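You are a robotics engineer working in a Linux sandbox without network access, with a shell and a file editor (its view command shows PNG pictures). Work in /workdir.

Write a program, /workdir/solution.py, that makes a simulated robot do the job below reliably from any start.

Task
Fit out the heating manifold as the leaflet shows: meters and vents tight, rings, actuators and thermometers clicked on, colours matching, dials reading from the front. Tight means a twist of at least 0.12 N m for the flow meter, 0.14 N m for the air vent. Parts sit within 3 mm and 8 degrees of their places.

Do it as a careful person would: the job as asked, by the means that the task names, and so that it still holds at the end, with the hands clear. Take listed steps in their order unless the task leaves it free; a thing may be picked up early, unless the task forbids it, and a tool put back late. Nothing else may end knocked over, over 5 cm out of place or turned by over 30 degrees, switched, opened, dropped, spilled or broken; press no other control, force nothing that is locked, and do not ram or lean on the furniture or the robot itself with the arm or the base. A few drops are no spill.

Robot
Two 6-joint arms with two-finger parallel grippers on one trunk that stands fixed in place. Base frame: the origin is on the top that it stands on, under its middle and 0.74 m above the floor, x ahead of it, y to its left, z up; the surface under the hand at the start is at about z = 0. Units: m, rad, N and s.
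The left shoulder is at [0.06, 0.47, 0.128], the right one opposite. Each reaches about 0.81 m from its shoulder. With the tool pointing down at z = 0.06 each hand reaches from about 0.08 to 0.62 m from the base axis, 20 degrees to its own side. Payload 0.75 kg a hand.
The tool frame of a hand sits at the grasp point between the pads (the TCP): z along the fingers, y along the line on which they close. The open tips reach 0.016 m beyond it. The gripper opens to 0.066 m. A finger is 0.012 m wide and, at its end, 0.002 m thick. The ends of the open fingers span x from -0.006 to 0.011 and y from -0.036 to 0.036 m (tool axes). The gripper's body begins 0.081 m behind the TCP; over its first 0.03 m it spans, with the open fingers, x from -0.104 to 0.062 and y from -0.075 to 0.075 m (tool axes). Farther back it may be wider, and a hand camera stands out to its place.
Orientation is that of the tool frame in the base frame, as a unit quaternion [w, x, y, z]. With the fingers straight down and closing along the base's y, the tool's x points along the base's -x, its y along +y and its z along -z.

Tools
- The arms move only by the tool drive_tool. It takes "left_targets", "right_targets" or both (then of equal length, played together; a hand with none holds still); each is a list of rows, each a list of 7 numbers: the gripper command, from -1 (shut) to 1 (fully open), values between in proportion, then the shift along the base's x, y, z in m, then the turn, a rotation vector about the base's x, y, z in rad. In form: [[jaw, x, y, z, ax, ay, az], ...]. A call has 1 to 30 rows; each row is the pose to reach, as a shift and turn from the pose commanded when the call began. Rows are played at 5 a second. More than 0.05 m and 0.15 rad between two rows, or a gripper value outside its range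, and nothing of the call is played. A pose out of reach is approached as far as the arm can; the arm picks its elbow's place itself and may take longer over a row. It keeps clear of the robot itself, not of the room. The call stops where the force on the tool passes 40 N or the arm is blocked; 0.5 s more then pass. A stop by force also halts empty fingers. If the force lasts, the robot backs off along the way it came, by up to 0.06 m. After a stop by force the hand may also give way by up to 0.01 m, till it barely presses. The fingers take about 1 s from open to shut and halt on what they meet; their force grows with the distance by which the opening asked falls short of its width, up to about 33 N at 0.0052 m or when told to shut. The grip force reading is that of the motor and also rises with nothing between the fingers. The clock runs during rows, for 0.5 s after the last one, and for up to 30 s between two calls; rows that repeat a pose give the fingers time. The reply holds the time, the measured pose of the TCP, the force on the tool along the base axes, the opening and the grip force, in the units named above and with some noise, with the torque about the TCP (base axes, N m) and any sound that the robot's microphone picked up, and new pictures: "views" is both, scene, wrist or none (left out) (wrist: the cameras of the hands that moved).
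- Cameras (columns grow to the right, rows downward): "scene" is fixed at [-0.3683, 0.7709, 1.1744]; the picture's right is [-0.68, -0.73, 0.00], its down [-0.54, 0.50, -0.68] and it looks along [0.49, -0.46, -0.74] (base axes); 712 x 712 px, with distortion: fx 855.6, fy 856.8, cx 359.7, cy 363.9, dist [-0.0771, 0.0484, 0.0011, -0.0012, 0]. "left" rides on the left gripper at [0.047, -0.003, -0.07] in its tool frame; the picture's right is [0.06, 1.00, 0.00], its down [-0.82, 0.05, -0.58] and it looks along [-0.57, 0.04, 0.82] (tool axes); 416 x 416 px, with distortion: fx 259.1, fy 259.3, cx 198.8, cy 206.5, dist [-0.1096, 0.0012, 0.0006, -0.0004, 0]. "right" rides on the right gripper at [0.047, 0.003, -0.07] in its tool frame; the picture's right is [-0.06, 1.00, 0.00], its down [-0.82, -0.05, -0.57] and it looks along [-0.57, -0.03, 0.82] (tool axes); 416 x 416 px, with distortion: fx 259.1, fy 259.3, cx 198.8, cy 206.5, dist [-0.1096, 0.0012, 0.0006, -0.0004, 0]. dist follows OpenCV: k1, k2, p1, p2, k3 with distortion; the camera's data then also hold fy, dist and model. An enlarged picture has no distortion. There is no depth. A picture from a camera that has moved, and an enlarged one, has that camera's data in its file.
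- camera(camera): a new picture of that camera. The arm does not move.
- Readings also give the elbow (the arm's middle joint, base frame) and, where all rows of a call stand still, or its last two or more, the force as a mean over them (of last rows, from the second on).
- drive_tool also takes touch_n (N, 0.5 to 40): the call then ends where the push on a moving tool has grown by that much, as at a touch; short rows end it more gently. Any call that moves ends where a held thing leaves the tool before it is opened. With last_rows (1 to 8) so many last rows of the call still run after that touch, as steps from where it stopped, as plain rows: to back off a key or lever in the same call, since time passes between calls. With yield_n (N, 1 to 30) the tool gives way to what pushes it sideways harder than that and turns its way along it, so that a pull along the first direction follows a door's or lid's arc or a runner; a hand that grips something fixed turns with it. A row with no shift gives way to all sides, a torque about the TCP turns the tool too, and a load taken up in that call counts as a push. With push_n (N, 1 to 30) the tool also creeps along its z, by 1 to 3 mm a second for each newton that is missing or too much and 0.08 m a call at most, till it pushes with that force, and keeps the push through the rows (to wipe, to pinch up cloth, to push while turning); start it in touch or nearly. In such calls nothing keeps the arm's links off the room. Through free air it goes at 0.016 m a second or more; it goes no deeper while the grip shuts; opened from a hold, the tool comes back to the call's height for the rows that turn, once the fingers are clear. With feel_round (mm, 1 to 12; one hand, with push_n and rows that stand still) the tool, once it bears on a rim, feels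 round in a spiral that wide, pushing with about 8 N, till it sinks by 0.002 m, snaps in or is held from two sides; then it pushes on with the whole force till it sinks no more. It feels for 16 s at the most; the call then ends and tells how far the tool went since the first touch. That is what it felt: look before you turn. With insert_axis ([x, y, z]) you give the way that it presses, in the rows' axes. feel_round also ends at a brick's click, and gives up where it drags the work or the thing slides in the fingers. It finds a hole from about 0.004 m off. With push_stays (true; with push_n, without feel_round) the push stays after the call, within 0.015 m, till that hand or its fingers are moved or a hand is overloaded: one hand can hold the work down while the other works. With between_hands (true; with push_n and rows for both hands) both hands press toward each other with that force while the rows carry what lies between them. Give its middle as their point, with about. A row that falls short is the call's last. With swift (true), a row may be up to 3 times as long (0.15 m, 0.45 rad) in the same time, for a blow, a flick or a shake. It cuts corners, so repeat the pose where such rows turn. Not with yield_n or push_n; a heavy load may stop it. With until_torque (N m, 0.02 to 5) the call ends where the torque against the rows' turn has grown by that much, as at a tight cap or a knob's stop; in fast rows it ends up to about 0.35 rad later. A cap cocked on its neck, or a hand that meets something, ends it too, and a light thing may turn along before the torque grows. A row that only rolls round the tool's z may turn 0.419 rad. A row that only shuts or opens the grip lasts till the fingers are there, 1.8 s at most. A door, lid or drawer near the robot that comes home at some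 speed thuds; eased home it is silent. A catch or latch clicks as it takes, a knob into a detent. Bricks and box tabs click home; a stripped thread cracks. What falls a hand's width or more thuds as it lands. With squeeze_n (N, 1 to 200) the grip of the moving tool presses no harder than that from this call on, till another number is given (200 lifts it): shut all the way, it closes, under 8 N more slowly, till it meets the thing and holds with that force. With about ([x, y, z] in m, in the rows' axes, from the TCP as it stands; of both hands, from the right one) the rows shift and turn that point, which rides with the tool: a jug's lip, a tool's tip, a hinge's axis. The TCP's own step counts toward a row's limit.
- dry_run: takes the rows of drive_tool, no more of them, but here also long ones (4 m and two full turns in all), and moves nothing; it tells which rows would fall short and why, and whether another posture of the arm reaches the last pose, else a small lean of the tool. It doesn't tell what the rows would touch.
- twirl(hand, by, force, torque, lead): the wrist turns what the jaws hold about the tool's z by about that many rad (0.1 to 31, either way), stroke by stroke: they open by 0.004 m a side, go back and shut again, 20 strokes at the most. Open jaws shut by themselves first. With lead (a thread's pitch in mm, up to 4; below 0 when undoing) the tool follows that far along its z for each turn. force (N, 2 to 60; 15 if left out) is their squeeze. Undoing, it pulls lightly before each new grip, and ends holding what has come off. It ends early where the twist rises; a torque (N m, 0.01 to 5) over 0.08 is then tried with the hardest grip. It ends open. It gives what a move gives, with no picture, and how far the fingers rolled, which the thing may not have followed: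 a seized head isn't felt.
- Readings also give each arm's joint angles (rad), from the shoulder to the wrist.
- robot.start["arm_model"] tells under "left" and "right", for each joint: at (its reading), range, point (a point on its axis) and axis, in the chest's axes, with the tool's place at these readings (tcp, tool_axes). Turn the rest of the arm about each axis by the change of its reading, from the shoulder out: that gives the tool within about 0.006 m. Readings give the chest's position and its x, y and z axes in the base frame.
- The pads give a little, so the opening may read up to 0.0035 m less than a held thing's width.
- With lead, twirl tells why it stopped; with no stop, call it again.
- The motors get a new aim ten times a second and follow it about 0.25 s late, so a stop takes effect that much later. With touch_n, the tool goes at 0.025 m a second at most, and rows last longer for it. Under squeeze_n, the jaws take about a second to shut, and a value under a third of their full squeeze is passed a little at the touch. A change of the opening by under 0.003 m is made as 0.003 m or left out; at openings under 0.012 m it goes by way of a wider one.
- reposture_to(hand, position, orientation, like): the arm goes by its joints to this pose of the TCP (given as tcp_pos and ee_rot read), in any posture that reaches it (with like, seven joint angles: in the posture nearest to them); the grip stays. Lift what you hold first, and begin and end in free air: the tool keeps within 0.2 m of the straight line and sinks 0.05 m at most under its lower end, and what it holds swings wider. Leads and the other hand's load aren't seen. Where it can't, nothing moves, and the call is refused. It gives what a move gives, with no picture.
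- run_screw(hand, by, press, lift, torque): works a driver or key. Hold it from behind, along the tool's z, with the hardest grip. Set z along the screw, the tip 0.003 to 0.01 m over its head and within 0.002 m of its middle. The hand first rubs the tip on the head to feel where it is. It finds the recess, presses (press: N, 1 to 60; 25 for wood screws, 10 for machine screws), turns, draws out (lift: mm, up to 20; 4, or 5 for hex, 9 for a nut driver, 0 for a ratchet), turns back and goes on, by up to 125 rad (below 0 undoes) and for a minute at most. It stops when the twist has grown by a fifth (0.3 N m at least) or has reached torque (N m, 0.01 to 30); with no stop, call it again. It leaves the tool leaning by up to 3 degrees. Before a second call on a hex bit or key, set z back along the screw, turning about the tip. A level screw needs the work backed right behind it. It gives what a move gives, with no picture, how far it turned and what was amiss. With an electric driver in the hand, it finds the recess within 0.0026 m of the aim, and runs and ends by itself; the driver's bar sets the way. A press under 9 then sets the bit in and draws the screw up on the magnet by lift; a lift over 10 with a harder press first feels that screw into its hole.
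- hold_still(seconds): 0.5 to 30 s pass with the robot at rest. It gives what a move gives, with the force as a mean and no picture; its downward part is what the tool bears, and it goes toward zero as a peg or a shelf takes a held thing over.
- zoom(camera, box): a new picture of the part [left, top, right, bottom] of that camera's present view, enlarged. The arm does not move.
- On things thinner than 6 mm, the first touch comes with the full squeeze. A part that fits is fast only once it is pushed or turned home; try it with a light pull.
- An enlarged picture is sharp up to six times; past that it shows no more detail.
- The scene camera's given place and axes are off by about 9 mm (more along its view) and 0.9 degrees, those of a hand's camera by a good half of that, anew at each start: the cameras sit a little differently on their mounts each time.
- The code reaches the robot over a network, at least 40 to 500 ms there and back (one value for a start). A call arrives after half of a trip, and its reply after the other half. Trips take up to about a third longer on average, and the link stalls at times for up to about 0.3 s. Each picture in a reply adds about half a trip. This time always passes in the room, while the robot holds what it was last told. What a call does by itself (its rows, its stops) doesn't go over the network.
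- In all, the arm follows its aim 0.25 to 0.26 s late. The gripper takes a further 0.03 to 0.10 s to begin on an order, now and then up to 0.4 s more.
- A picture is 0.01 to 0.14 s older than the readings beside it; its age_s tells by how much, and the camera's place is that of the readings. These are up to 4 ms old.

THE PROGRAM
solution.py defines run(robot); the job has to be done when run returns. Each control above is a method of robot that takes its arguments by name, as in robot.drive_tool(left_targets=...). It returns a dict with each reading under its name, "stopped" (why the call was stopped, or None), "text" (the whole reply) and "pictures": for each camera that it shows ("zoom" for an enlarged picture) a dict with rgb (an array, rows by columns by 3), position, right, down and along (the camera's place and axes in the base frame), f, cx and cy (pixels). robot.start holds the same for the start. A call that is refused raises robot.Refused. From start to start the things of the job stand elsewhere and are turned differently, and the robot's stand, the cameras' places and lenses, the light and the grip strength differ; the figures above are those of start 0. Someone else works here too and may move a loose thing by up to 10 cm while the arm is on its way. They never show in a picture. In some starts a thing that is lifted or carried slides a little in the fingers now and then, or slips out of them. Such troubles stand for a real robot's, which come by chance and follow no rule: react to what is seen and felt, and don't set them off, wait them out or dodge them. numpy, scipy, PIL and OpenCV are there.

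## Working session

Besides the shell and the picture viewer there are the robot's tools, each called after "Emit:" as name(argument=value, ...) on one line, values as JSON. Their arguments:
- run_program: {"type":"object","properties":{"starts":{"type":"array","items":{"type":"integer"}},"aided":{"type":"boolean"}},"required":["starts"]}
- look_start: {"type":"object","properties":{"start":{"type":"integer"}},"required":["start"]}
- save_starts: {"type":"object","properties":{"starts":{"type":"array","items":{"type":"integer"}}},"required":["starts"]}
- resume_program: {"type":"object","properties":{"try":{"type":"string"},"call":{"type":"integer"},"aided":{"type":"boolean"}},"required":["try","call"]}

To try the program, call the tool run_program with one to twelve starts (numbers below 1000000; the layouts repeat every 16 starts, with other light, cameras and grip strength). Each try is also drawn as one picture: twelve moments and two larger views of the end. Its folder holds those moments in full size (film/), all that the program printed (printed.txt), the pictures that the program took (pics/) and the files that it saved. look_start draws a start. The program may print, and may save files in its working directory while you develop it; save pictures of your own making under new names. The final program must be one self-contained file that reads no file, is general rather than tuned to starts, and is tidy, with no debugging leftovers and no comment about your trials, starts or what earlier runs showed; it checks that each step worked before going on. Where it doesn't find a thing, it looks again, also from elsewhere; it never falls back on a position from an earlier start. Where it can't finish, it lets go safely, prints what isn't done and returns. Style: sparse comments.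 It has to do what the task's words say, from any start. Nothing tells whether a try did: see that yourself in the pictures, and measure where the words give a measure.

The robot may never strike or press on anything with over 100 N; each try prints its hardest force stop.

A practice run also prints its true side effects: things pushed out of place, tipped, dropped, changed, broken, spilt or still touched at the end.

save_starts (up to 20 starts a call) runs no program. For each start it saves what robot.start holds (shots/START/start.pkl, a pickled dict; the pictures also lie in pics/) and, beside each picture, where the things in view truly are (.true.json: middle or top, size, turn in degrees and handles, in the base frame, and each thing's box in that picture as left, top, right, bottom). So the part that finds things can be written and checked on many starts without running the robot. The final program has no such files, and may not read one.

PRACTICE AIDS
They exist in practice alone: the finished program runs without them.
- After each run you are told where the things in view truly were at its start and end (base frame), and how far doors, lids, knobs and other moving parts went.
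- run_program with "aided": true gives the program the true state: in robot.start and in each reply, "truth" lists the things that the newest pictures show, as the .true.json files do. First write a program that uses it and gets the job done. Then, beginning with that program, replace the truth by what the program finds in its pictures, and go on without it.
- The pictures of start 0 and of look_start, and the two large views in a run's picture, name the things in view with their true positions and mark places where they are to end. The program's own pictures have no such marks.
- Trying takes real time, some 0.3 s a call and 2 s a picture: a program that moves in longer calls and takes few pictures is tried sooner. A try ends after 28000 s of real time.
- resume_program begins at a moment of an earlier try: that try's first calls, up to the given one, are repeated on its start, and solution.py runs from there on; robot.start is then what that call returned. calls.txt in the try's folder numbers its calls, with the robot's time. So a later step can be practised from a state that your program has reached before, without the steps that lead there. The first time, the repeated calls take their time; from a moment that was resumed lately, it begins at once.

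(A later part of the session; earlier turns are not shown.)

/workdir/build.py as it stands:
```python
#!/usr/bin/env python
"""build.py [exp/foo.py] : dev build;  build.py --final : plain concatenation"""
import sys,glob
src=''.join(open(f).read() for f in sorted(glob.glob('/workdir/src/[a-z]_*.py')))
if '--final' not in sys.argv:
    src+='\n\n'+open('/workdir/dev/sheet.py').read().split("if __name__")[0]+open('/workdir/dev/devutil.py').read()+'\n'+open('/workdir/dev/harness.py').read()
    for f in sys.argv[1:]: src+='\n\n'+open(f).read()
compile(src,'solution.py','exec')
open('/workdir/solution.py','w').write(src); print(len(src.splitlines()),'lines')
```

```bash
cd /workdir; cat src/g_job.py
```

```text
# ---------------------------------------------------------------- the job

# Yaw of the hand against its arm, tilt, and distance of the pictures by which an arm is calibrated.
STUDIES = [(0, 0, 0.34), (0.7, -0.1, 0.3), (1.3, -0.35, 0.28), (0, 0.3, 0.36), (-0.7, -0.2, 0.28),
           (-1.3, -0.35, 0.28), (0, -0.3, 0.26)]
PROOF = 30
TIGHT = 0.23
ASKEW = 0.07
# Sideways offsets of the tries at a hole.
TRIES = np.array([(0, 0), (0, 0), (1.5, 0), (-1.2, 0.9), (0.5, -1.4), (0.5, 1.4), (-1.2, -0.9)]) * MM


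class Job:
    def __init__(self, robot):
        self.robot = robot
        self.arms = [Arm(robot, name) for name in ("left", "right")]
        self.active = None
        self.world = World()
        self.trying = []

    def run(self):
        try:
            self.prepare()
        except (Mishap, self.robot.Refused) as trouble:
            print("Nothing is fitted:", trouble)
            return
        for site in self.world.sites * 2:
            if not site.done and (site.under is None or site.under.done):
                self.fit(site)
            if all(other.done for other in self.world.sites if other.kind is site.kind):
                self.world.things = [thing for thing in self.world.things if thing.kind is not site.kind or thing.site]
        self.finish()

    def finish(self):
        self.attempt(self.park, self.active) or self.attempt(self.park, self.active)
        for site in self.world.sites:
            if not site.done:
                print("Not done:", site.name)

    def attempt(self, step, *arguments):
        """Whether a step went well; if not, the hand draws back and the pose that it was trying is shunned."""
        self.trying = []
        try:
            step(*arguments)
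            return True
        except (Mishap, self.robot.Refused) as trouble:
            print("Trying again after:", trouble)
        self.world.shunned += self.trying
        try:
            self.recover(self.active)
        except (Mishap, self.robot.Refused) as trouble:
            print("Could not draw back:", trouble)
        return False

    def recover(self, arm):
        arm.bear(arm.pose)
        if arm.held and not self.grips(arm, arm.held.kind):
            arm.held.pose = arm.pose * arm.hold
            self.world.lose(arm.held)
            arm.held = None
        if not arm.held and arm.jaw < -0.99 and arm.width > 0.004:
            arm.grip(arm.width + PLAY)
        rise = np.clip(0.17 - arm.pose.p[2], 0.005, 0.05)
        arm.follow([arm.pose.moved(EZ * rise + EX * 0.02 * (rise < 0.02 and arm.near_trunk(arm.pose)))], 0.01)
        arm.anchor()

    # ---- getting about and looking

    def travel(self, arm, goal, opening=None):
        if self.active not in (None, arm):
            self.park(self.active)
        self.active = arm
        arm.follow(route(self.world, arm, goal, max(arm.width, opening or 0)), jaw=opening)

    def rest_pose(self, arm, azimuth=0.85):
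        azimuth *= np.sign(arm.shoulder[1])
        return hand_pose(arm.shoulder * (1, 1, 0) + rot(EZ * azimuth) @ (0.27, 0, 0.25), azimuth)

    def park(self, arm):
        self.travel(arm, self.rest_pose(arm))

    def look(self, arm, site=None):
        view = arm.look()
        if arm.held:
            arm.held.pose = arm.pose * arm.hold
        arm.sight(view, self.world.bodies() + arm.fingers(), [0], focus=site and site.pose.p + EZ * 0.015)
        if arm.held:
            self.check_hold(arm, view)
        self.world.survey(view, arm.fingers())
        return view

    def prepare(self):
        world = self.world
        for arm in self.arms:
            arm.anchor()
            azimuth = heading(arm.pose.p - arm.shoulder) * np.sign(arm.shoulder[1])
            arm.follow([self.rest_pose(arm, azimuth), self.rest_pose(arm)], jaw=OPEN)
        self.find_furniture()
        views = [(view, arm.fingers(arm.true_pose(view.q))) for arm in self.arms[::-1] for view in self.study(arm)]
        world.robot = [(TRUNK, Pose(np.mean([arm.shoulder - arm.chain.shoulder for arm in self.arms], 0) * (1, 1, 0)))]
        world.robot += [(ARM_BASE, Pose(arm.shoulder * (1, 1, 0))) for arm in self.arms]
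        world.lay_out(world.read_labels([view for view, _ in views]))
        for view, hand in views * (world.easel_proof <= PROOF):
            world.find_easel(view, hand)
        for view, hand in views:
            world.easel = world.refit(view, hand, 1, 0.007)
            world.survey(view, hand)
        self.search(KINDS)

    def find_furniture(self):
        """Tries the scene camera with the arms in various places, then the hands' cameras."""
        world = self.world
        for azimuth in (1.5, 0.2, 0.85):
            world.find_furniture(View(self.robot.camera(camera="scene")["pictures"]["scene"]), 0.012)
            if world.easel_proof > PROOF:
                break
            for arm in self.arms:
                arm.follow([self.rest_pose(arm, azimuth)])
        for arm in self.arms:
            if world.manifold is None:
                arm.follow([self.rest_pose(arm, -0.95).moved(EZ * 0.05)])
                world.find_furniture(arm.look(), 0.05)
                arm.follow([self.rest_pose(arm)])
        if world.manifold is None:
            raise Mishap("the manifold was not found")

    def study(self, arm):
        """Calibrates an arm by pictures of its fingers and of the manifold."""
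        world, room = self.world, Room(self.world)
        for aside in (0.06, 0.0, 0.12):
            target = world.manifold([-0.02, aside * np.sign(arm.shoulder[1]), 0.04])
            views = []
            arm.forget()
            for turn, tilt, distance in STUDIES:
                pose = hand_pose(target, heading(target - arm.shoulder) + turn, tilt)
                pose.p -= pose.R @ arm.mount([0, -0.25 * distance, distance])
                pose.p[2] = max(pose.p[2], 0.18)
                margin = 0.03 if views else 0.07
                while norm((pose.p - arm.shoulder)[:2]) > 0.28 and not (
                        arm.reaches(pose, 0.02) and room.shares(pose(hand_skin(OPEN)), margin).min() > 0.99):
                    pose.p -= 0.01 * unit((pose.p - arm.shoulder) * (1, 1, 0))
                self.travel(arm, pose, OPEN)
                view = arm.look()
                if len(views) < 2:
                    arm.sight(view, arm.fingers(Pose()), [0, 1], on_hand=True)
                if arm.sight(view, world.furniture() + arm.fingers(), [0]):
                    views.append(view)
            if len(views) >= 5:
                for view in views:
                    view.pose = arm.camera_model(view.q)[0]
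                return views
        raise Mishap(f"the {arm.name} hand's camera does not make out the manifold")

    def search(self, kinds, looks=36):
        """Looks from one place after another until no thing of these kinds is missing."""
        world = self.world
        grid = np.stack(np.meshgrid(np.arange(-0.05, 0.66, 0.025), np.arange(-0.85, 0.9, 0.025), 0), -1).reshape(-1, 3)
        points = np.array([p + EZ * (level + 0.012) for p in grid for level in world.levels(p)])
        weights = np.exp(-np.sum(((points - world.manifold.p) / (0.3, 0.55, 1)) ** 2, 1))
        if any(kind.stem and world.missing(kind) for kind in kinds):
            weights[np.isclose(points[:, 2], TRAY_TOP + 0.012)] *= 12
        for lost in [lost for kind in kinds if world.missing(kind) for lost in world.lost[kind]]:
            distances = np.linalg.norm((points - lost)[:, :2], axis=1)
            weights += 20 * np.exp(-(distances / 0.11) ** 2) + np.exp(-(distances / 0.3) ** 2)
        for _ in range(looks):
            if not any(world.missing(kind) for kind in kinds):
                return
            arm, tool, left = lookout(world, self.arms, self.active, points, weights)
            weights *= left
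            if self.attempt(self.travel, arm, tool, OPEN):
                self.look(arm)

    # ---- one part

    def fit(self, site):
        site.mishaps, self.world.shunned, self.world.letdowns = 0, [], []
        for _ in range(40):
            step = self.deliver if self.active.held else self.fasten if site.thing else self.fetch
            site.mishaps += not self.attempt(step, site)
            if site.done or site.mishaps > 11:
                break
        for _ in range(3):
            if self.active.held:
                self.attempt(self.deliver, site, True)

    def grips(self, arm, kind):
        return arm.jaw < -0.99 and -0.005 < arm.width - kind.width < 0.003

    def hover(self, tool, thing):
        top, up = thing.pose(thing.kind.corners)[:, 2].max(), EZ - tool.R[2, 1] * tool.R[:, 1]
        return tool.moved(up / up[2] * max(top + 0.014 - tool(hand_skin(0))[:, 2].min(), 0.025))

    def give_up(self, thing):
        self.world.letdowns.append(thing)
        if thing in self.world.things:
            self.world.lose(thing)

    def choose(self, site):
        """Cost, arm, grasp and thing to take next for a site."""
        things = self.world.loose(site.kind)
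        things.sort(key=lambda thing: (not thing.upright, norm(thing.middle - site.pose.p)))
        plans, options = [Plan(self.world, self.arms, thing, site) for thing in things], []
        for direct, plan in itertools.product((True, False), plans):
            options.append((*plan.best(plan.thing, plan.onto_site if direct else plan.onto_table), plan.thing))
            if cheapest(options)[0] < (DETOUR if direct else 2 * DETOUR):
                break
        return cheapest(options)

    def approach(self, arm, tool, thing, opening):
        """Looks at a thing from above; gives the pose of the hand as that corrects it, or None if it no longer suits."""
        world = self.world
        before, thing.range, self.trying = thing.pose, np.inf, [tool]
        above, wide = self.hover(tool, thing), thing.kind.width + 2 * PLAY
        self.travel(arm, above, wide if Room(world, thing).cost(arm, above, wide) < np.inf else opening)
        self.look(arm)
        if thing not in world.present:
            self.give_up(thing)
            raise Mishap(f"the {thing.kind.name} is not where it was seen")
        change = thing.pose.minus(before)
        if norm(change[:3]) < 0.01 and norm(change[3:]) < 0.3:
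            tool = Pose(thing.pose.p, rot(swing(before.axis, thing.pose.axis)) @ before.R) * before.inv() * tool
            if Room(world, thing).cost(arm, tool, opening) < np.inf and arm.permits(tool, opening):
                return tool
            world.shunned.append(tool)
        return None

    def fetch(self, site):
        world, kind = self.world, site.kind
        if world.missing(kind):
            self.search([kind], 4 if world.loose(kind) else 36)
        for thing in world.loose(kind):
            if thing.upright and norm((thing.pose.p - site.pose.p)[:2]) < 0.003 and thing.pose.p[2] < kind.entered + 0.002:
                site.thing, thing.site = thing, site
                return
        cost, *choice = self.choose(site)
        if cost == np.inf:
            return self.dislodge(site)
        arm, grasp, thing = choice
        grasp = self.approach(arm, grasp, thing, kind.width + PLAY)
        if grasp is None:
            return
        arm.follow([self.hover(grasp, thing).moved(-0.008 * EZ), grasp.moved(0.006 * EZ)], 0.015, jaw=kind.width + PLAY)
        arm.settle(grasp.moved(0.005 * EZ), 0.002)
        self.close_on(arm, kind, grasp, 0.004)
        arm.held, arm.hold, thing.held, self.trying = thing, arm.pose.inv() * thing.pose, True, []
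        arm.hold.p -= EY * arm.hold(EZ * kind.grip)[1]
        arm.follow([arm.pose.moved(EZ * (kind.stem + 0.012))], 0.01)

    def dislodge(self, site):
        """Pushes a thing out of a corner in which it can't be taken; failing that, gives it up."""
        world, things = self.world, self.world.loose(site.kind)
        cost, *choice = cheapest((*Plan(world, self.arms, thing, site).shove(Room(world)), thing) for thing in things)
        if cost == np.inf:
            for thing in things:
                self.give_up(thing)
            site.mishaps += 0 if things else 5
            raise Mishap(f"no {site.kind.name} can be taken")
        arm, tool, way, thing = choice
        site.mishaps += 1
        tool = self.approach(arm, tool, thing, 0)
        if tool is not None:
            arm.grip(0)
            arm.follow([tool], 0.01)
            arm.follow([tool.moved(way)], 0.005)
            thing.pose, thing.range = thing.pose.moved(way), np.inf
            clear = tool.moved(way - 0.012 * unit(way))
            arm.follow([clear, self.hover(clear, thing)], 0.012)
            arm.grip(site.kind.width + PLAY)
            self.look(arm)

    def close_on(self, arm, kind, grasp, speed, opening=None):
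        arm.follow([grasp], speed, opening)
        if arm.settle(grasp, 0.0011) > 0.0035:
            raise Mishap(f"the hand did not get to the {kind.name}")
        arm.grip(0)
        if not self.grips(arm, kind):
            raise Mishap(f"the fingers did not close on the {kind.name}")

    def check_hold(self, arm, view):
        """Measures how the thing lies in the fingers; it may have slid."""
        thing, tool = arm.held, arm.pose
        thing.pose = tool * arm.hold
        bodies, pivot = [thing.body] + self.world.bodies([thing]) + arm.fingers(), tool(EZ * 0.01)
        snug = Fit(view, bodies, [0], pivot, freedom([0.0015, 0.0015, 0.0002], 0, thing.pose.R), 2.5).refine()
        slid = Fit(view, bodies, [0], pivot, freedom([0.004, 0.001, 0.004], [0.02, 0.12, 0], tool.R), 2.5)
        slid.search((7, 4), 800).refine()
        differs = (slid.motion() * thing.pose).minus(snug.motion() * thing.pose)
        fit = slid if slid.count > 1.3 * snug.count and (abs(differs[2]) > 0.002 or norm(differs[3:]) > 0.05) else snug
        if fit.count < 15 or fit.share < 0.4:
            return
        thing.pose = fit.motion() * thing.pose
        if thing.kind.dial:
            self.world.read_dial(view, thing, arm.fingers())
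        arm.hold = tool.inv() * thing.pose

    def deliver(self, site, set_aside=False):
        arm = self.active
        thing, kind, hold = arm.held, arm.held.kind, arm.hold
        plan = Plan(self.world, self.arms, thing, site)
        cost, tool = NOWHERE if set_aside or kind is not site.kind else plan.onto_site(arm, hold)
        direct = cost < np.inf
        if not direct:
            cost, tool = plan.onto_table(arm, hold)
            if cost == np.inf:
                cost, tool = plan.anywhere(arm, hold)
            if cost == np.inf:
                raise Mishap(f"there is no room to set the {kind.name} down")
        goal = tool * hold
        above = Pose([*goal.p[:2], kind.rim if direct else goal.p[2]], goal.R).moved(EZ * 0.016)
        self.trying = [tool]
        self.travel(arm, above * hold.inv())
        self.look(arm, site if direct else None)
        if not self.grips(arm, kind):
            raise Mishap(f"the {kind.name} has left the fingers")
        change = arm.hold.minus(hold)
        if norm(change[:3]) > 0.005 or norm(change[3:]) > 0.12:
            return
        if direct:
            self.insert(arm, site, goal)
        else:
            self.set_down(arm, goal)

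    def align(self, arm, pose, tolerance):
        """Brings the origin of the held thing to a pose just short of where it will touch."""
        tool = pose * arm.hold.inv()
        arm.follow([tool], 0.008)
        arm.settle(tool, tolerance, arm.hold.p)

    def let_go(self, arm, pose):
        thing = arm.held
        arm.bear(arm.pose)
        arm.grip(thing.kind.width + PLAY)
        thing.pose, thing.held, thing.range, arm.held = pose, False, np.inf, None
        return thing

    def set_down(self, arm, goal):
        self.align(arm, goal.moved(EZ * 0.003), 0.0015)
        arm.follow([goal.moved(EZ * -0.001) * arm.hold.inv()], 0.003, bearing=True)
        arm.bear(goal * arm.hold.inv(), 2)
        rests = arm.pose * arm.hold
        thing = self.let_go(arm, Pose([*rests.p[:2], goal.p[2]], goal.R))
        arm.follow([self.hover(arm.pose, thing)], 0.012)
        self.look(arm)

    def insert(self, arm, site, goal):
        kind = site.kind

        def tool_at(z):
            return Pose([*(goal.p[:2] + offset), z], goal.R) * arm.hold.inv()

        def height():
            return (arm.pose * arm.hold).p[2]

        arm.sounds, first = "", max(kind.entered, kind.rim - 0.009)
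        for offset in TRIES:
            self.align(arm, tool_at(kind.rim + 0.003) * arm.hold, 0.0009)
            arm.follow([tool_at(first)], 0.003, bearing=True)
            arm.bear(tool_at(first), 3)
            if height() < (kind.rim + first) / 2:
                break
            arm.bear(arm.pose)
            arm.follow([arm.pose.moved(EZ * 0.007)], 0.008)
        else:
            raise Mishap(f"the {kind.name} caught on the rim")
        if kind.entered < first:
            arm.follow([tool_at(kind.entered)], 0.006, bearing=True)
            arm.bear(tool_at(kind.entered), 4)
            if height() > kind.entered + 0.004:
                raise Mishap(f"the {kind.name} stuck on its way")
        if kind.press and (not kind.dial or arm.held.dial_read and abs(site.askew(arm.pose * arm.hold)) < ASKEW):
            self.press(arm, (12, 22, 30))
        site.thing = self.let_go(arm, Pose([*goal.p[:2], height()], goal.R))
        site.thing.site, site.clicked = site, "snap" in arm.sounds
        self.leave(arm, site)

    def press(self, arm, forces):
        pose = arm.pose.moved(EZ * -0.002)
        for force in forces:
            if "snap" not in arm.sounds:
                arm.bear(Pose([*pose.p[:2], min(pose.p[2], arm.pose.p[2] - 0.002)], pose.R), force)

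    def inspect(self, arm, site):
        """Checks that the site's thing is there, and measures how high it stands."""
        view = self.look(arm, site)
        if not self.world.check_site(view, site, arm.fingers()):
            self.world.lose(site.thing)
            self.world.survey(view, arm.fingers())
            raise Mishap(f"the {site.name} is not in its place")

    def fasten(self, site):
        kind = site.kind
        if kind.threaded:
            self.screw(site)
        if kind.dial:
            self.turn_dial(site)
        if kind.press and not site.clicked:
            self.press_on_top(site)
            if kind.dial:
                self.turn_dial(site)
        if site.thing.pose.p[2] > kind.seat + 0.0025 and not site.clicked:
            site.thing.site = site.thing = None
            raise Mishap(f"the {site.name} stands too high")
        site.done = True

    def press_on_top(self, site):
        kind, thing = site.kind, site.thing
        room = Room(self.world, thing)
        options = []
        for arm, yaw, tilt in itertools.product(self.arms, YAWS, (0, 0.2, -0.2)):
            tool = hand_pose(thing.pose(EZ * kind.top), yaw, tilt)
            tool.p -= tool.R @ (3.6 * MM - 5 * MM * np.sign(tilt), 0, TIP)
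            options.append((room.cost(arm, tool, kind.press) + 3 * abs(tilt) + (arm is not self.active), arm, tool))
        cost, arm, tool = cheapest(options)
        if cost == np.inf:
            raise Mishap(f"the {site.name} cannot be reached")
        self.trying = [tool]
        self.travel(arm, tool.moved(EZ * 0.018), kind.press)
        self.look(arm, site)
        arm.sounds = ""
        arm.follow([tool.moved(EZ * 0.003)], 0.008)
        arm.settle(tool.moved(EZ * 0.0025), 0.0008)
        arm.follow([tool.moved(EZ * -0.001)], 0.003, bearing=True)
        self.press(arm, (15, 28, 34, 39, 44))
        site.clicked = "snap" in arm.sounds
        arm.bear(arm.pose)
        arm.follow([tool.moved(EZ * 0.02)], 0.01)
        arm.grip(kind.width + PLAY)
        self.inspect(arm, site)
        if not site.clicked and (site.mishaps < 2 or thing.pose.p[2] > kind.seat + 0.001):
            raise Mishap(f"the {site.name} did not click")

    def turner(self, site):
        """The arm that turns a site's thing best, and the ends of its stroke."""
        angles, arm = max(((rolls(self.world, arm, site), arm) for arm in self.arms),
                          key=lambda option: len(option[0]) - 20 * norm(option[1].shoulder - site.pose.p))
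        if len(angles) < 3:
            raise Mishap(f"the {site.name} cannot be turned")
        return arm, angles[0], angles[-1]

    def take_hold(self, arm, site, angle):
        """Grips the thing on a site from above, after a look at it."""
        grasp = site_grasp(arm, site, angle)
        if norm((grasp.p - arm.pose.p)[:2]) > 0.004 or norm(grasp.minus(arm.pose)[3:]) > 0.3 or arm.jaw < -0.99:
            self.travel(arm, self.hover(grasp, site.thing), site.kind.width + TURNING_PLAY)
        self.inspect(arm, site)
        self.close_on(arm, site.kind, site_grasp(arm, site, angle), 0.012, site.kind.width + TURNING_PLAY)

    def leave(self, arm, site):
        arm.follow([self.hover(arm.pose, site.thing)], 0.012)
        self.inspect(arm, site)

    def turn_dial(self, site):
        for _ in range(5):
            if site.thing.dial_read and abs(site.askew(site.thing.pose)) < ASKEW:
                return
            arm, first, last = self.turner(site)
            by = np.clip(site.askew(site.thing.pose), last - first, first - last)
            self.take_hold(arm, site, (first + last + by) / 2)
            arm.roll(by)
            arm.grip(site.kind.width + TURNING_PLAY)
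            site.thing.pose, site.thing.dial_read = site.thing.pose.moved(0, -EZ * by), False
            self.leave(arm, site)
        raise Mishap(f"the {site.name} does not read from the front")

    def screw(self, site):
        arm, first, last = self.turner(site)
        idle, twists = [0.12], [0.0]
        for _ in range(int(60 / (first - last))):
            self.take_hold(arm, site, first)
            arm.bear(arm.pose.moved(EZ * -0.001), 3)
            rolled, left = 0, (site.thing.pose.p[2] - site.kind.seat - 0.0008) / PITCH * 2 * np.pi
            while rolled < first - last - 0.2 and twists[-1] < TIGHT:
                by = 0.08 if max(twists[-2:]) > 0.07 else 0.2 if rolled > left else 0.41
                reading = arm.roll(by)
                twists.append(reading - np.median(idle))
                idle += [reading] * bool(twists[-1] < 0.07)
                rolled += by
            arm.bear(arm.pose)
            arm.grip(site.kind.width + TURNING_PLAY)
            if twists[-1] >= TIGHT:
                return self.leave(arm, site)
            arm.roll(-rolled)
        raise Mishap(f"the {site.name} does not get tight")


def run(robot):
    Job(robot).run()
```

```bash
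cd /workdir; python build.py --final; cat src/a_geom.py src/b_fit.py
```

```text
2161 lines
import itertools
import re

import numpy as np
import cv2
from scipy import ndimage
from scipy.optimize import linear_sum_assignment
from scipy.spatial import ConvexHull
from scipy.spatial.transform import Rotation

MM = 0.001
EX, EY, EZ = np.eye(3)
DOWN = np.diag([-1.0, 1.0, -1.0])


# ---------------------------------------------------------------- geometry

def rot(v):
    return cv2.Rodrigues(np.array(v, float))[0]


def rotvec(R):
    return Rotation.from_matrix(R).as_rotvec()


def norm(v):
    return float(np.linalg.norm(v))


def unit(v):
    return np.asarray(v, float) / max(norm(v), 1e-12)


def wrap(a):
    return (a + np.pi) % (2 * np.pi) - np.pi


def swing(a, b):
    """The smallest rotation vector that turns direction a into b."""
    axis = np.cross(a, b)
    return unit(axis) * np.arctan2(norm(axis), np.dot(a, b))


def heading(v):
    return float(np.arctan2(v[1], v[0]))


class Pose:
    def __init__(self, p=(0, 0, 0), R=None):
        self.p = np.array(p, float)
        self.R = np.eye(3) if R is None else np.array(R, float)

    def __mul__(self, other):
        return Pose(self(other.p), self.R @ other.R)

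    def __call__(self, points):
        return np.asarray(points, float) @ self.R.T + self.p

    def inv(self):
        return Pose(-self.p @ self.R, self.R.T)

    def moved(self, shift, turn=(0, 0, 0)):
        return Pose(self.p + shift, rot(turn) @ self.R)

    def minus(self, other):
        return np.r_[self.p - other.p, rotvec(self.R @ other.R.T)]

    @property
    def axis(self):
        return self.R[:, 2]

    @property
    def yaw(self):
        return heading(self.R[:, 0])


class View:
    """A picture with its lens and the pose of its camera."""

    def __init__(self, picture):
        u, _, v = np.linalg.svd(np.array([picture[k] for k in ("right", "down", "along")], float).T)
        self.given = self.pose = Pose(picture["position"], u @ v)
        self.f = np.array([picture["f"], picture.get("fy", picture["f"])], float)
        self.c = np.array([picture["cx"], picture["cy"]], float)
        self.dist = np.array(picture.get("dist", [0] * 5), float)
        self.rgb = np.asarray(picture["rgb"])
        self.image = self.rgb.astype(np.float32)
        self.size = np.array(self.rgb.shape[1::-1])
        self.blocked = np.zeros(self.rgb.shape[:2], bool)
        self.tones = balanced(self.image)

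    def pixel(self, local):
        depth = np.maximum(local[..., 2], 1e-4)
        x, y = local[..., 0] / depth, local[..., 1] / depth
        r = np.minimum(x * x + y * y, 2.5)
        k1, k2, p1, p2, k3 = self.dist
        g = 1 + r * (k1 + r * (k2 + r * k3))
        return np.stack([x * g + 2 * p1 * x * y + p2 * (r + 2 * x * x),
                         y * g + p1 * (r + 2 * y * y) + 2 * p2 * x * y], -1) * self.f + self.c

    def project(self, points):
        return self.pixel((np.asarray(points, float) - self.pose.p) @ self.pose.R)

    def rays(self, uv):
        uv = np.asarray(uv, float)
        local = np.concatenate([(uv - self.c) / self.f, np.ones(uv.shape[:-1] + (1,))], -1)
        for _ in range(12 if self.dist.any() else 0):
            local[..., :2] += 1.15 * (uv - self.pixel(local)) / self.f
        return local @ self.pose.R.T / np.linalg.norm(local, axis=-1, keepdims=True)

    def on_level(self, uv, z):
        d = self.rays(uv)
        return self.pose.p + d * ((z - self.pose.p[2]) / np.minimum(d[..., 2], -1e-3))[..., None]

    def inside(self, uv, margin=0):
        return np.all((uv >= margin) & (uv <= self.size - 1 - margin), -1)

    def free(self, uv, margin=2):
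        ij = np.clip(np.round(uv).astype(int), 0, self.size - 1)
        return self.inside(uv, margin) & ~self.blocked[ij[..., 1], ij[..., 0]]

    def sample(self, uv, image=None):
        image = self.image if image is None else image
        flat = uv.reshape(-1, 2)
        at = [flat[:, 1], flat[:, 0]]
        planes = [ndimage.map_coordinates(image[..., k], at, order=1, mode="nearest")
                  for k in range(image.shape[2])]
        return np.stack(planes, -1).reshape(uv.shape[:-1] + (-1,))


# ---------------------------------------------------------------- solids

class Lathe:
    """A turned solid; its profile is a chain of (radius, height) in mm."""

    def __init__(self, stuff, profile, at=(0, 0)):
        self.stuff = STUFF.index(stuff)
        self.profile = np.array(profile, float) * MM
        self.at = np.array([at[0], at[1], 0]) * MM
        low, high = self.profile[:, 1].min(), self.profile[:, 1].max()
        self.middle = self.at + EZ * (low + high) / 2
        self.girth, self.half = self.profile[:, 0].max(), (high - low) / 2
        self.radius = np.hypot(self.girth, self.half)
        self.corners = np.array([(*xy, z) for r, z in self.profile for xy in polygon(r, 8, self.at[:2])])

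    def distance(self, points):
        off = points - self.middle
        return np.maximum(np.hypot(off[:, 0], off[:, 1]) - self.girth, np.abs(off[:, 2]) - self.half)

    def cast(self, eye, d):
        o = eye - self.at
        best = np.full(len(d), np.inf)
        dd, od, oo = d[:, 0] ** 2 + d[:, 1] ** 2, d[:, :2] @ o[:2], o[:2] @ o[:2]
        for (r0, z0), (r1, z1) in zip(self.profile, self.profile[1:]):
            if abs(z1 - z0) < 1e-9:
                t = (z0 - o[2]) / d[:, 2]
                rr = oo + t * (2 * od + t * dd)
                best = np.where((t > 0) & (t < best) & ((rr - r0 * r0) * (rr - r1 * r1) <= 0), t, best)
                continue
            k = (r1 - r0) / (z1 - z0)
            r = r0 + k * (o[2] - z0)
            a, b = dd - (k * d[:, 2]) ** 2, od - r * k * d[:, 2]
            root = np.sqrt(b * b - a * (oo - r * r))
            for t in ((-b - root) / a, (-b + root) / a):
                z = o[2] + t * d[:, 2]
                best = np.where((t > 0) & (t < best) & ((z - z0) * (z - z1) <= 0), t, best)
        return best

    def curves(self, eye, spacing):
        for r, z in self.profile:
            if r > 0:
                a = np.linspace(0, 2 * np.pi, int(2 * np.pi * r / spacing) + 6, endpoint=False)
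                c, s = np.cos(a), np.sin(a)
                yield self.at + np.c_[r * c, r * s, z + 0 * a], np.c_[-s, c, 0 * a]
        o = eye - self.at
        for (r0, z0), (r1, z1) in zip(self.profile, self.profile[1:]):
            if abs(z1 - z0) > 1.5 * spacing:
                cos = (r0 + (r1 - r0) / (z1 - z0) * (o[2] - z0)) / max(np.hypot(o[0], o[1]), 1e-9)
                if abs(cos) < 1:
                    for a in np.arctan2(o[1], o[0]) + np.array([-1, 1]) * np.arccos(cos):
                        out = np.array([np.cos(a), np.sin(a), 0])
                        yield segment(self.at + r0 * out + z0 * EZ, self.at + r1 * out + z1 * EZ, spacing)


class Hull:
    """The convex hull of some corners (mm); without edges it only hides other things."""

    def __init__(self, stuff, corners, edges=True):
        self.stuff = STUFF.index(stuff)
        self.corners = np.array(corners, float) * MM
        hull = ConvexHull(self.corners)
        self.planes = np.unique(hull.equations.round(9), axis=0)
        self.edges = sorted({tuple(np.sort(np.delete(hull.simplices[a], k)))
                             for a, around in enumerate(hull.neighbors) for k, b in enumerate(around)
                             if edges and hull.equations[a, :3] @ hull.equations[b, :3] < 0.9999})
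        self.middle = self.corners.mean(0)
        self.radius = np.linalg.norm(self.corners - self.middle, axis=1).max()

    def distance(self, points):
        return (self.planes[:, :3] @ points.T + self.planes[:, 3:]).max(0)

    def cast(self, eye, d):
        rate = d @ self.planes[:, :3].T
        t = -(self.planes[:, :3] @ eye + self.planes[:, 3]) / rate
        enter, leave = np.where(rate < 0, t, -np.inf).max(1), np.where(rate > 0, t, np.inf).min(1)
        return np.where((enter <= leave) & (enter > 0), enter, np.inf)

    def curves(self, eye, spacing):
        for a, b in self.edges:
            if norm(self.corners[a] - self.corners[b]) > spacing:
                yield segment(self.corners[a], self.corners[b], spacing)


def segment(a, b, spacing):
    n = int(norm(b - a) / spacing + 0.37) + 1
    return a + np.outer((np.arange(n) + 0.5) / n, b - a), np.tile(unit(b - a), (n, 1))


def prism(stuff, outline, low, high, edges=True, order=(0, 1, 2)):
    corners = np.array([(a, b, z) for a, b in outline for z in (low, high)])
    return Hull(stuff, corners[:, order], edges)


def box(stuff, x0, x1, y0, y1, z0, z1, edges=True):
    return prism(stuff, [(x0, y0), (x1, y0), (x1, y1), (x0, y1)], z0, z1, edges)


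def polygon(radius, sides, at=(0, 0), phase=0.0):
    a = phase + 2 * np.pi * np.arange(sides) / sides
    return np.c_[np.cos(a), np.sin(a)] * radius + at


def skin(solid, spacing):
    """Points all over a convex solid."""
    weights = np.array([(a, b, 16 - a - b) for a in range(17) for b in range(17 - a)]) / 16
    points = (weights @ solid.corners[ConvexHull(solid.corners).simplices]).reshape(-1, 3)
    return np.r_[solid.corners, points[np.unique(np.round(points / spacing), axis=0, return_index=True)[1]]]


def cast(bodies, eye, rays):
    """Distance to the first surface along each ray, its stuff and its body (-1: the table)."""
    with np.errstate(all="ignore"):
        depth = np.full(len(rays), 9.0)
        stuff = np.full(len(rays), STUFF.index("wood"))
        owner = np.full(len(rays), -1)
        for index, (solids, pose) in enumerate(bodies):
            o, d = pose.inv()(eye), rays @ pose.R
            for solid in solids:
                to = solid.middle - o
                near = np.flatnonzero((d @ to) ** 2 >= to @ to - solid.radius ** 2)
                if len(near):
                    t = solid.cast(o, d[near])
                    first = t < depth[near]
                    near = near[first]
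                    depth[near], stuff[near], owner[near] = t[first], solid.stuff, index
    return depth, stuff, owner


# ---------------------------------------------------------------- fitting solids to pictures

# Each stuff's colour in shade and in light, and the scatter of its log red/green and green/blue.
COLOURS = {
    "wood": ((66, 42, 26), (150, 112, 84), 0.045, 0.06),
    "tray": ((57, 35, 14), (179, 137, 88), 0.04, 0.07),
    "plate": ((90, 84, 75), (215, 207, 198), 0.035, 0.05),
    "steel": ((75, 65, 54), (205, 199, 194), 0.04, 0.06),
    "brass": ((67, 41, 11), (222, 193, 118), 0.05, 0.14),
    "bronze": ((45, 23, 2), (175, 134, 56), 0.06, 0.17),
    "black": ((8, 5, 2), (54, 48, 41), 0.09, 0.12),
    "grey": ((42, 36, 31), (145, 136, 128), 0.04, 0.05),
    "white": ((88, 74, 60), (220, 212, 205), 0.04, 0.05),
    "dial": ((167, 157, 149), (245, 236, 234), 0.05, 0.05),
    "glass": ((56, 43, 38), (148, 118, 104), 0.15, 0.07),
    "red": ((62, 8, 4), (190, 65, 57), 0.22, 0.12),
    "wine": ((22, 0, 0), (75, 11, 9), 0.23, 0.06),
    "blue": ((21, 29, 49), (92, 125, 174), 0.17, 0.12),
    "yellow": ((110, 87, 22), (235, 210, 85), 0.05, 0.15),
    "green": ((28, 62, 26), (94, 140, 93), 0.13, 0.08),
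    "orange": ((130, 62, 24), (220, 142, 85), 0.08, 0.13),
    "purple": ((58, 35, 72), (134, 100, 156), 0.07, 0.12),
}
STUFF = list(COLOURS)


def features(rgb):
    log = np.log(np.asarray(rgb, np.float32) + 10)
    return np.stack([log.mean(-1), log[..., 0] - log[..., 1], log[..., 1] - log[..., 2]], -1)


SHADE, LIGHT = (features([row[k] for row in COLOURS.values()]) for k in (0, 1))
MEAN, TREND = (LIGHT + SHADE) / 2, (LIGHT - SHADE) / 3
SCATTER = np.array([(0, *row[2:]) for row in COLOURS.values()], np.float32)
SPREAD = np.hypot(TREND, SCATTER)
UNKNOWN = 2.0


def balanced(image):
    """The features of a picture without its colour cast, going by the table's wood."""
    image, wood = cv2.GaussianBlur(image, (0, 0), 0.7), np.array([108, 76, 53], np.float32)
    some, gain = image[::4, ::4].reshape(-1, 3), 1
    for window in ((1.0, 0.16, 0.22), (0.7, 0.08, 0.12)):
        near = some[np.all(np.abs(features(some * gain) - features(wood)) < window, -1)]
        if len(near) > 200:
            shift = np.median(np.log(wood / near), 0)
            gain = np.exp(shift - 0.4 * shift.mean())
    return features(image * gain)


class Patch:
    """The colours at some pixels, set against what the known bodies would show there."""

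    def __init__(self, view, bodies, uv, area=1.0):
        u, v = np.clip(np.round(uv).astype(int), 0, view.size - 1).T
        self.eye, self.rays, self.seen, self.area = view.pose.p, view.rays(uv), view.free(uv, 0), area
        self.depth, self.stuff, self.owner = cast(bodies, self.eye, self.rays)
        off = view.tones[v, u][:, None] - MEAN
        light = off[..., 0] / TREND[:, 0]
        oddness = light ** 2 + sum(((off[..., k] - light * TREND[:, k]) / SCATTER[:, k]) ** 2 for k in (1, 2))
        self.misfit = np.minimum(oddness / 2 + np.log(TREND[:, 0] * SCATTER[:, 1:].prod(1)), UNKNOWN)

    def gain(self, body):
        """How much better a body explains the colours: in all, for each pixel, and the share of it in sight."""
        depth, stuff, owner = cast([body], self.eye, self.rays)
        shown = np.flatnonzero((owner == 0) & (depth < self.depth) & self.seen)
        total = np.clip(self.misfit[shown, self.stuff[shown]] - self.misfit[shown, stuff[shown]], -3, 3).sum()
        return total * self.area, total / max(len(shown), 1), len(shown) / max(np.sum(owner == 0), 1)


def patch_around(view, bodies, point, radius, steps=40):
    reach = np.linspace(-1, 1, steps) * 1.25 * radius * view.f[0] / max((point - view.pose.p) @ view.pose.axis, 0.03)
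    grid = np.stack(np.meshgrid(reach, reach), -1).reshape(-1, 2)
    return Patch(view, bodies, view.project(point) + grid, (reach[1] - reach[0]) ** 2)


class Outline:
    """The points where the chosen bodies show a clean edge between two stuffs."""

    def __init__(self, view, bodies, chosen, step=3.0, gap=2.0, margin=3):
        eye = view.pose.p
        points, tangents, source = [], [], []
        for k in chosen:
            solids, pose = bodies[k]
            local = pose.inv()(eye)
            for solid in solids:
                spacing = step * norm(local - solid.middle) / view.f[0]
                for p, t in solid.curves(local, spacing):
                    points.append(pose(p))
                    tangents.append(t @ pose.R.T)
                    source.append(np.full(len(p), k))
        points, tangents, source = map(np.concatenate, (points, tangents, source))
        uv = view.project(points)
        along = view.project(points + 1e-5 * tangents) - uv
        length = np.linalg.norm(along, axis=1)
        normal = np.c_[along[:, 1], -along[:, 0]] / np.maximum(length, 1e-12)[:, None]
        ahead = (points - eye) @ view.pose.axis > 0.5 * np.linalg.norm(points - eye, axis=1)
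        keep = np.flatnonzero(ahead & (length > 1e-9) & (view.free(uv, margin) if margin > 0
                                                         else view.inside(uv, margin)))

        def both_sides(width):
            probes = np.r_[uv[keep] - width * normal[keep], uv[keep] + width * normal[keep]]
            return [a.reshape(2, -1) for a in cast(bodies, eye, view.rays(probes))]

        depth, stuff, _ = both_sides(0.08)
        miss = np.abs(depth.min(0) - np.linalg.norm(points[keep] - eye, axis=1))
        good = (stuff[0] != stuff[1]) & (miss < 0.002 + 0.01 * depth.min(0))
        keep, stuff = keep[good], stuff[:, good]
        change = MEAN[stuff[1]] - MEAN[stuff[0]]
        weight = change / (SPREAD[stuff[0]] ** 2 + SPREAD[stuff[1]] ** 2)
        contrast = np.sum(weight * change, 1)
        good = (both_sides(gap)[1] == stuff).all(0) & (contrast > 3)
        keep = keep[good]
        self.points, self.normal, self.source = points[keep], normal[keep], source[keep]
        self.stuff = stuff[:, good]
        self.weight = weight[good] / contrast[good, None]

    def __len__(self):
        return len(self.points)

    def measure(self, view, uv, reach):
        """How far along its normal each edge lies in the picture, and how strong it is (1: as expected)."""
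        s = np.arange(-int(2 * reach) - 5, int(2 * reach) + 6) / 2
        rgb = view.sample(uv[:, None] + s[None, :, None] * self.normal[:, None])
        level = ndimage.gaussian_filter1d(np.einsum("nsk,nk->ns", features(rgb), self.weight), 1.0, axis=1)
        rise = level[:, 8:-2] - level[:, 2:-8]
        best = (np.minimum(rise, 0.9) + 0.1 * rise - 0.2 * (s[5:-5] / reach) ** 2).argmax(1)
        row = np.arange(len(best))
        window = rgb[row[:, None], best[:, None] + np.arange(11)]
        before = window[:, :2].mean(1)
        change = window[:, -2:].mean(1) - before
        share = np.einsum("nsk,nk->ns", window - before[:, None], change)
        share = np.clip(share / np.maximum((change ** 2).sum(1), 1)[:, None], 0, 1)
        return s[best + 5] + (0.5 - share[:, 1:-1].mean(1)) * 4.5, rise[row, best]


class Fit:
    """Moves some bodies together, about a pivot, until their outline lies on the picture's edges.

    freedom has one row (shift, turn) for each way in which they may move, one sigma long.
    """

    def __init__(self, view, bodies, chosen, pivot, freedom, step=3.0):
        self.view, self.bodies, self.chosen, self.step = view, bodies, list(chosen), step
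        self.pivot, self.freedom = np.array(pivot, float), np.array(freedom, float)
        self.x = np.zeros(len(self.freedom))
        self.covariance = np.eye(len(self.x))
        self.count, self.share = 0, 0.0

    def motion(self, x=None):
        twist = (self.x if x is None else x) @ self.freedom
        R = rot(twist[3:])
        return Pose(self.pivot + twist[:3] - R @ self.pivot, R)

    def outline(self, step, **options):
        move = self.motion()
        bodies = [(solids, move * pose if k in self.chosen else pose)
                  for k, (solids, pose) in enumerate(self.bodies)]
        edges = Outline(self.view, bodies, self.chosen, step, **options)
        edges.rest = move.inv()(edges.points)
        return edges

    def flow(self, edges):
        uv = self.view.project(self.motion()(edges.rest))
        return uv, np.stack([(self.view.project(self.motion(self.x + 1e-4 * e)(edges.rest)) - uv) / 1e-4
                             for e in np.eye(len(self.x))], -1)

    def search(self, widths=(7, 4), tries=2500):
        """Random search through the freedom, for a start that is many pixels off."""
        rng = np.random.default_rng(0)
        edges = self.outline(self.step * 1.5, margin=-15)
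        if len(edges) < 8:
            return self
        some = rng.permutation(len(edges))[:260]
        uv, flow = (a[some] for a in self.flow(edges))
        normal, weight = edges.normal[some], edges.weight[some].astype(np.float32)
        metric = np.einsum("nik,nil->kl", flow, flow) / len(uv)
        trials = rng.normal(size=(tries, len(self.x))) * 1.3 - self.x
        trials[0] = 0
        size = self.view.size
        for width in widths:
            blurred = features(cv2.GaussianBlur(self.view.image, (0, 0), width / 2.5))
            jitter = np.linalg.cholesky(np.linalg.inv(metric * len(self.x) / width ** 2 + 4 * np.eye(len(self.x))))
            for _ in range(2):
                at = uv + np.einsum("nik,tk->tni", flow, trials)
                rise, seen = 0, True
                for side in (-1, 1):
                    ij = np.round(at + side * 0.55 * width * normal).astype(np.int32)
                    u, v = np.clip(ij[..., 0], 0, size[0] - 1), np.clip(ij[..., 1], 0, size[1] - 1)
                    seen = seen & (u == ij[..., 0]) & (v == ij[..., 1]) & ~self.view.blocked[v, u]
                    rise = rise + side * np.einsum("tnk,nk->tn", blurred[v, u], weight)
                score = np.where(seen, np.clip(rise, -0.6, 0.6), 0.08).mean(1)
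                score -= 0.004 * np.sum((trials + self.x) ** 2, 1)
                top = trials[np.argsort(-score)[:20]]
                children = np.repeat(top, max(tries // 80, 4), 0)
                trials = np.r_[top, children + rng.normal(size=children.shape) @ jitter.T * 0.8]
        self.x = self.x + top[0]
        return self

    def refine(self, reaches=(4, 2.5, 1.5)):
        edges = None
        for reach in reaches:
            if edges is None or drift > 0.7:
                edges, drift = self.outline(self.step), 0.0
            self.count, self.share = 0, 0.0
            if len(edges) < 8:
                return self
            uv, flow = self.flow(edges)
            offset, strength = edges.measure(self.view, uv, reach)
            slope = np.einsum("nik,ni->nk", flow, edges.normal)
            trust = np.clip((strength - 0.15) / 0.25, 0, 1)
            change = np.zeros(len(self.x))
            for k in range(8):
                scale = max(reach * 0.7 ** k, 0.3 * reach, 0.55)
                weight = trust / (1 + ((offset - slope @ change) / scale) ** 2) ** 2 / 0.8 ** 2
                normal = slope.T @ (slope * weight[:, None]) + np.eye(len(self.x))
                change = np.linalg.solve(normal, slope.T @ (weight * offset) - self.x)
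            self.x = self.x + change
            drift += np.abs(slope @ change).mean()
            self.edges, self.covariance = edges, np.linalg.inv(normal)
            self.hits = (strength > 0.22) & (np.abs(offset - slope @ change) < 0.9)
            self.count, self.share = int(self.hits.sum()), float(self.hits.mean())
        return self


def freedom(shift, turn=(0, 0, 0), frame=None):
    """Rows of a Fit's freedom from the sigmas along and about the axes of a frame."""
    frame = np.eye(3) if frame is None else frame
    sigmas = np.r_[np.broadcast_to(shift, 3), np.broadcast_to(turn, 3)]
    return (np.kron(np.eye(2), frame.T) * sigmas[:, None])[sigmas > 0]
```

```bash
cd /workdir; cat src/c_models.py; awk 'length>120{print FILENAME": "FNR": "length}' src/*.py
```

```text
# ---------------------------------------------------------------- the things (sizes in mm)

ROW = 42.5
STATIONS = (82.5, 27.5, -27.5, -82.5)
WELL_Y, VENT_Y = 140, -138
PITCH = 2 * MM
ROOMS = ("yellow", "green", "orange", "purple")


def manifold_solids(rooms=ROOMS):
    """Origin on the table between the bars; x towards the supply bar, y towards the ball valves."""
    solids = [box("plate", -97.5, 77.5, -179.8, 210.2, 0, 4)]
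    for y, colour in zip(STATIONS, rooms):
        solids += [
            box(colour, -94.3, -76.6, y - 22.9, y + 22.9, 4, 4.2),
            Lathe("brass", [(12.1, 58), (12.1, 69.3), (11.3, 70.1), (0, 70.1)], (ROW, y)),
            prism("brass", polygon(16.3, 6, (-ROW, y)), 58, 61),
            Lathe("brass", [(12.9, 61), (12.9, 72.3), (11.4, 73.8), (5, 73.8), (5, 78), (1.5, 79),
                            (1.5, 84), (0, 84)], (-ROW, y))]
        solids += [prism("brass", polygon(10.2, 6, (x, y)), 8.5, 25) for x in (-ROW, ROW)]
    for x, colour in ((-ROW, "blue"), (ROW, "red")):
        section = [(x + a * u, 41.5 + b * v) for a in (-1, 1) for b in (-1, 1)
                   for u, v in ((17.5, 14.5), (15.5, 16.5))]
        solids += [
            prism("steel", section, -159, 164, False, (0, 2, 1)),
            Lathe("brass", [(11.4, 58), (11.4, 69.2), (10.6, 70), (0, 70)], (x, VENT_Y)),
            Lathe("brass", [(8.6, 58), (8.6, 81.8), (8, 82.4), (0, 82.4)], (x, WELL_Y)),
            box(colour, x - 19.3, x + 19.3, 181.6, 192.9, 65.5, 70.9),
            prism("brass", polygon(14.2, 6, (x, 42.3)), -167.7, -159, order=(0, 2, 1)),
            prism("brass", polygon(14.6, 8, (x, 42.3)), 164, 204.8, order=(0, 2, 1))]
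        solids += [box("black", x - 19.3, x + 19.3, y - 7, y + 7, 4, 25) for y in (-111.2, 113)]
    return solids


TRAY = [box("tray", -55, 55, -105, 105, 0, 28)]
TRAY_TOP = 28 * MM
SLOTS = [np.array([x, 53 * (k - 1.5), 0]) * MM for x in (-30, 30) for k in range(4)]
EASEL = [prism("plate", [(0, 2), (3, 1), (151, 257), (148, 258)], -213, 213, order=(0, 2, 1)),
         box("plate", 0, 192, -213, 213, 0, 2)]
EASEL_BULK = [prism("black", [(-3, 0), (148, 260), (195, 0)], -215, 215, False, (0, 2, 1))]
TRUNK = [prism("black", polygon(56, 12), 0, 90, False), prism("black", polygon(30, 8), 90, 900, False)]
ARM_BASE = [prism("black", polygon(108, 8, phase=np.pi / 8), 0, 14, False),
            prism("black", polygon(68, 12), 14, 175, False)]


class Kind:
    """A sort of part, upright on its origin.

    grip is the height of the fingertips and width their distance. Its marks are the stuffs by which it is
    spotted, with their heights. stem is how deep it stands in the tray, and tilts are the ways in which
    it can rest on the table. rim, entered and seat are the heights of its origin on the manifold where it
    meets its place, where it stops sliding in, and where it ends. A push fit is pressed with the fingers
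    at the distance press.
    """

    def __init__(self, name, solids, count, marks, tilts, height, grip, width, rim, entered, seat, stem=0, press=0):
        self.name, self.solids, self.count, self.tilts = name, solids, count, np.radians(tilts)
        self.marks = [(STUFF.index(stuff), z * MM) for stuff, z in marks.items()]
        self.height, self.grip, self.width = height * MM, grip * MM, width * MM
        self.rim, self.entered, self.seat = rim * MM, entered * MM, seat * MM
        self.stem, self.press = stem * MM, press * MM
        self.threaded, self.dial = bool(stem and not press), bool(stem and press)
        self.corners = np.concatenate([solid.corners for solid in solids])
        self.radius = np.hypot(self.height, self.width) / 2
        self.side = self.tilts[self.tilts > 0][0]
        self.top = self.corners[np.hypot(*self.corners[:, :2].T) > self.press / 2, 2].max()

    def resting(self, R, level=0.0):
        """The height of its origin when it rests on a level, turned that way."""
        return level - (self.corners @ R[2]).min()


def hoop(outer, inner, bore, radius, low, high):
    return [Lathe(outer, [(bore, low), (radius, low), (radius, high), (bore, high)]),
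            Lathe(inner, [(bore, high), (bore, low)])]


METER = Kind("flow meter", [
    Lathe("bronze", [(0, 0), (7.5, 0), (7.5, 10)]),
    Lathe("black", [(7.5, 10), (12.3, 10), (12.3, 23.8), (7.05, 23.8)]),
    Lathe("glass", [(7.05, 23.8), (7.05, 62), (5, 64), (0, 64)])],
    4, {"black": 19}, (0, 94), height=64, grip=14, width=25, rim=70, entered=66, seat=60, stem=10)
VENT = Kind("air vent", [
    Lathe("bronze", [(0, 0), (7, 0), (7, 10), (11.3, 10), (11.3, 15.4), (13.6, 15.9), (13.9, 49.5), (13.3, 50.5),
                     (4.1, 50.5)]),
    Lathe("black", [(4.1, 50.5), (4.1, 58), (0, 58)])],
    2, {"bronze": 36}, (0, 90), height=58, grip=30, width=28, rim=70, entered=64, seat=60, stem=10)
COLLAR = Kind("lock collar", hoop("red", "wine", 7.8, 12.2, 0.7, 11.5),
              4, {"red": 8}, (0, 90), height=12, grip=3, width=25, rim=124, entered=84, seat=84)
RING = Kind("adapter ring", hoop("grey", "black", 13.7, 17.6, 0.7, 11),
            4, {"grey": 9}, (0, 90), height=12, grip=3, width=35, rim=74, entered=64, seat=62, press=29)
ACTUATORS = {colour: Kind(colour + " actuator", [
    Lathe("white", [(7, 8), (18.5, 8), (18.5, 0), (21, 0), (21, 42)]), Lathe("grey", [(7, 8), (0, 8)]),
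    Lathe(colour, [(21, 42), (21, 46.6), (17.5, 50), (8, 50)]), Lathe("white", [(8, 50), (8, 51.6), (0, 51.6)])],
    1, {colour: 47, "white": 14}, (0, 90, 180), height=52, grip=28, width=42, rim=74, entered=68, seat=66, press=24)
    for colour in ROOMS}
THERMOMETERS = {colour: Kind(colour + " thermometer", [
    Lathe("steel", [(0, 0), (3, 0), (3, 21)]), Lathe("dial", [(17.3, 33.8), (0, 33.8)]),
    Lathe(colour, [(3, 21), (19.4, 21), (19.4, 32.8), (18.4, 33.8), (17.3, 33.8)])],
    1, {colour: 28}, (52, 90, 180), height=34, grip=24, width=39, rim=82.4, entered=74, seat=61.4, stem=21, press=32)
    for colour in ("red", "blue")}
KINDS = [METER, VENT, COLLAR, RING, *ACTUATORS.values(), *THERMOMETERS.values()]


def dial_print():
    """The print on a dial at ten pixels to the mm, with the top of its scale up."""
    def at(radius, degrees):
        return np.round(180 + 10 * radius * (rot(EZ * np.radians(degrees)) @ -EY)[:2]).astype(int)

    face, font = np.zeros((360, 360), np.uint8), cv2.FONT_HERSHEY_SIMPLEX
    for degrees in range(-120, 121, 15):
        cv2.line(face, at(14.3 if degrees % 60 else 13.2, degrees), at(16.3, degrees), 255, 4)
    for text, degrees, size in [(str(40 + d // 3), d, 1.4) for d in range(-120, 121, 60)] + [("'C", 180, 2.2)]:
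        width, height = cv2.getTextSize(text, font, size, 1)[0]
        cv2.putText(face, text, at(9.5, degrees) + (-width // 2, height // 2), font, size, 255, int(3 * size))
    cv2.line(face, at(0, 0), at(15, -60), 255, 7)
    return cv2.GaussianBlur(face.astype(np.float32), (0, 0), 4)


DIAL_PRINT = dial_print()


def finger_solids(side):
    """One finger in the tool's axes, measured from its tip's inner face."""
    tip = [(8.7, 0, 16.9), (-1.5, 0, 16.8), (-27.4, 7.15, -55), (18.5, 6.4, -36), (18.9, 24.5, -36),
           (-20.6, 24.5, -36)]
    knuckle = [(x, y, z) for y in (5, 34) for x, z in ((19, -35), (27, -42), (31, -54), (31, -75), (-30, -75),
                                                        (-29, -55))]
    return [Hull("black", np.array(tip) * (1, side, 1)), Hull("black", np.array(knuckle) * (1, side, 1), False)]


TIP = 16.5 * MM
FINGERS = {side: finger_solids(side) for side in (-1, 1)}
FINGER_SKIN = np.concatenate([skin(solid, spacing * MM) for solid, spacing in zip(
    FINGERS[1] + [box("black", -4, 10.5, 0, 3, 8, 16.5)], (9, 12, 6))])
PALM_SKIN = np.concatenate([skin(box("black", -104, 62, -75, 75, -86, -81), 13 * MM),
                            skin(box("black", -104, 62, -75, 75, -150, -110), 45 * MM),
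                            skin(box("black", 30, 62, -20, 20, -81, -62), 14 * MM)])


def hand_skin(opening):
    finger = FINGER_SKIN + EY * opening / 2
    return np.r_[finger, finger * (1, -1, 1), PALM_SKIN]
src/e_world.py: 302: 123
src/f_plan.py: 28: 122
src/f_plan.py: 152: 125
src/f_plan.py: 264: 123
src/g_job.py: 212: 121
src/g_job.py: 234: 123
```

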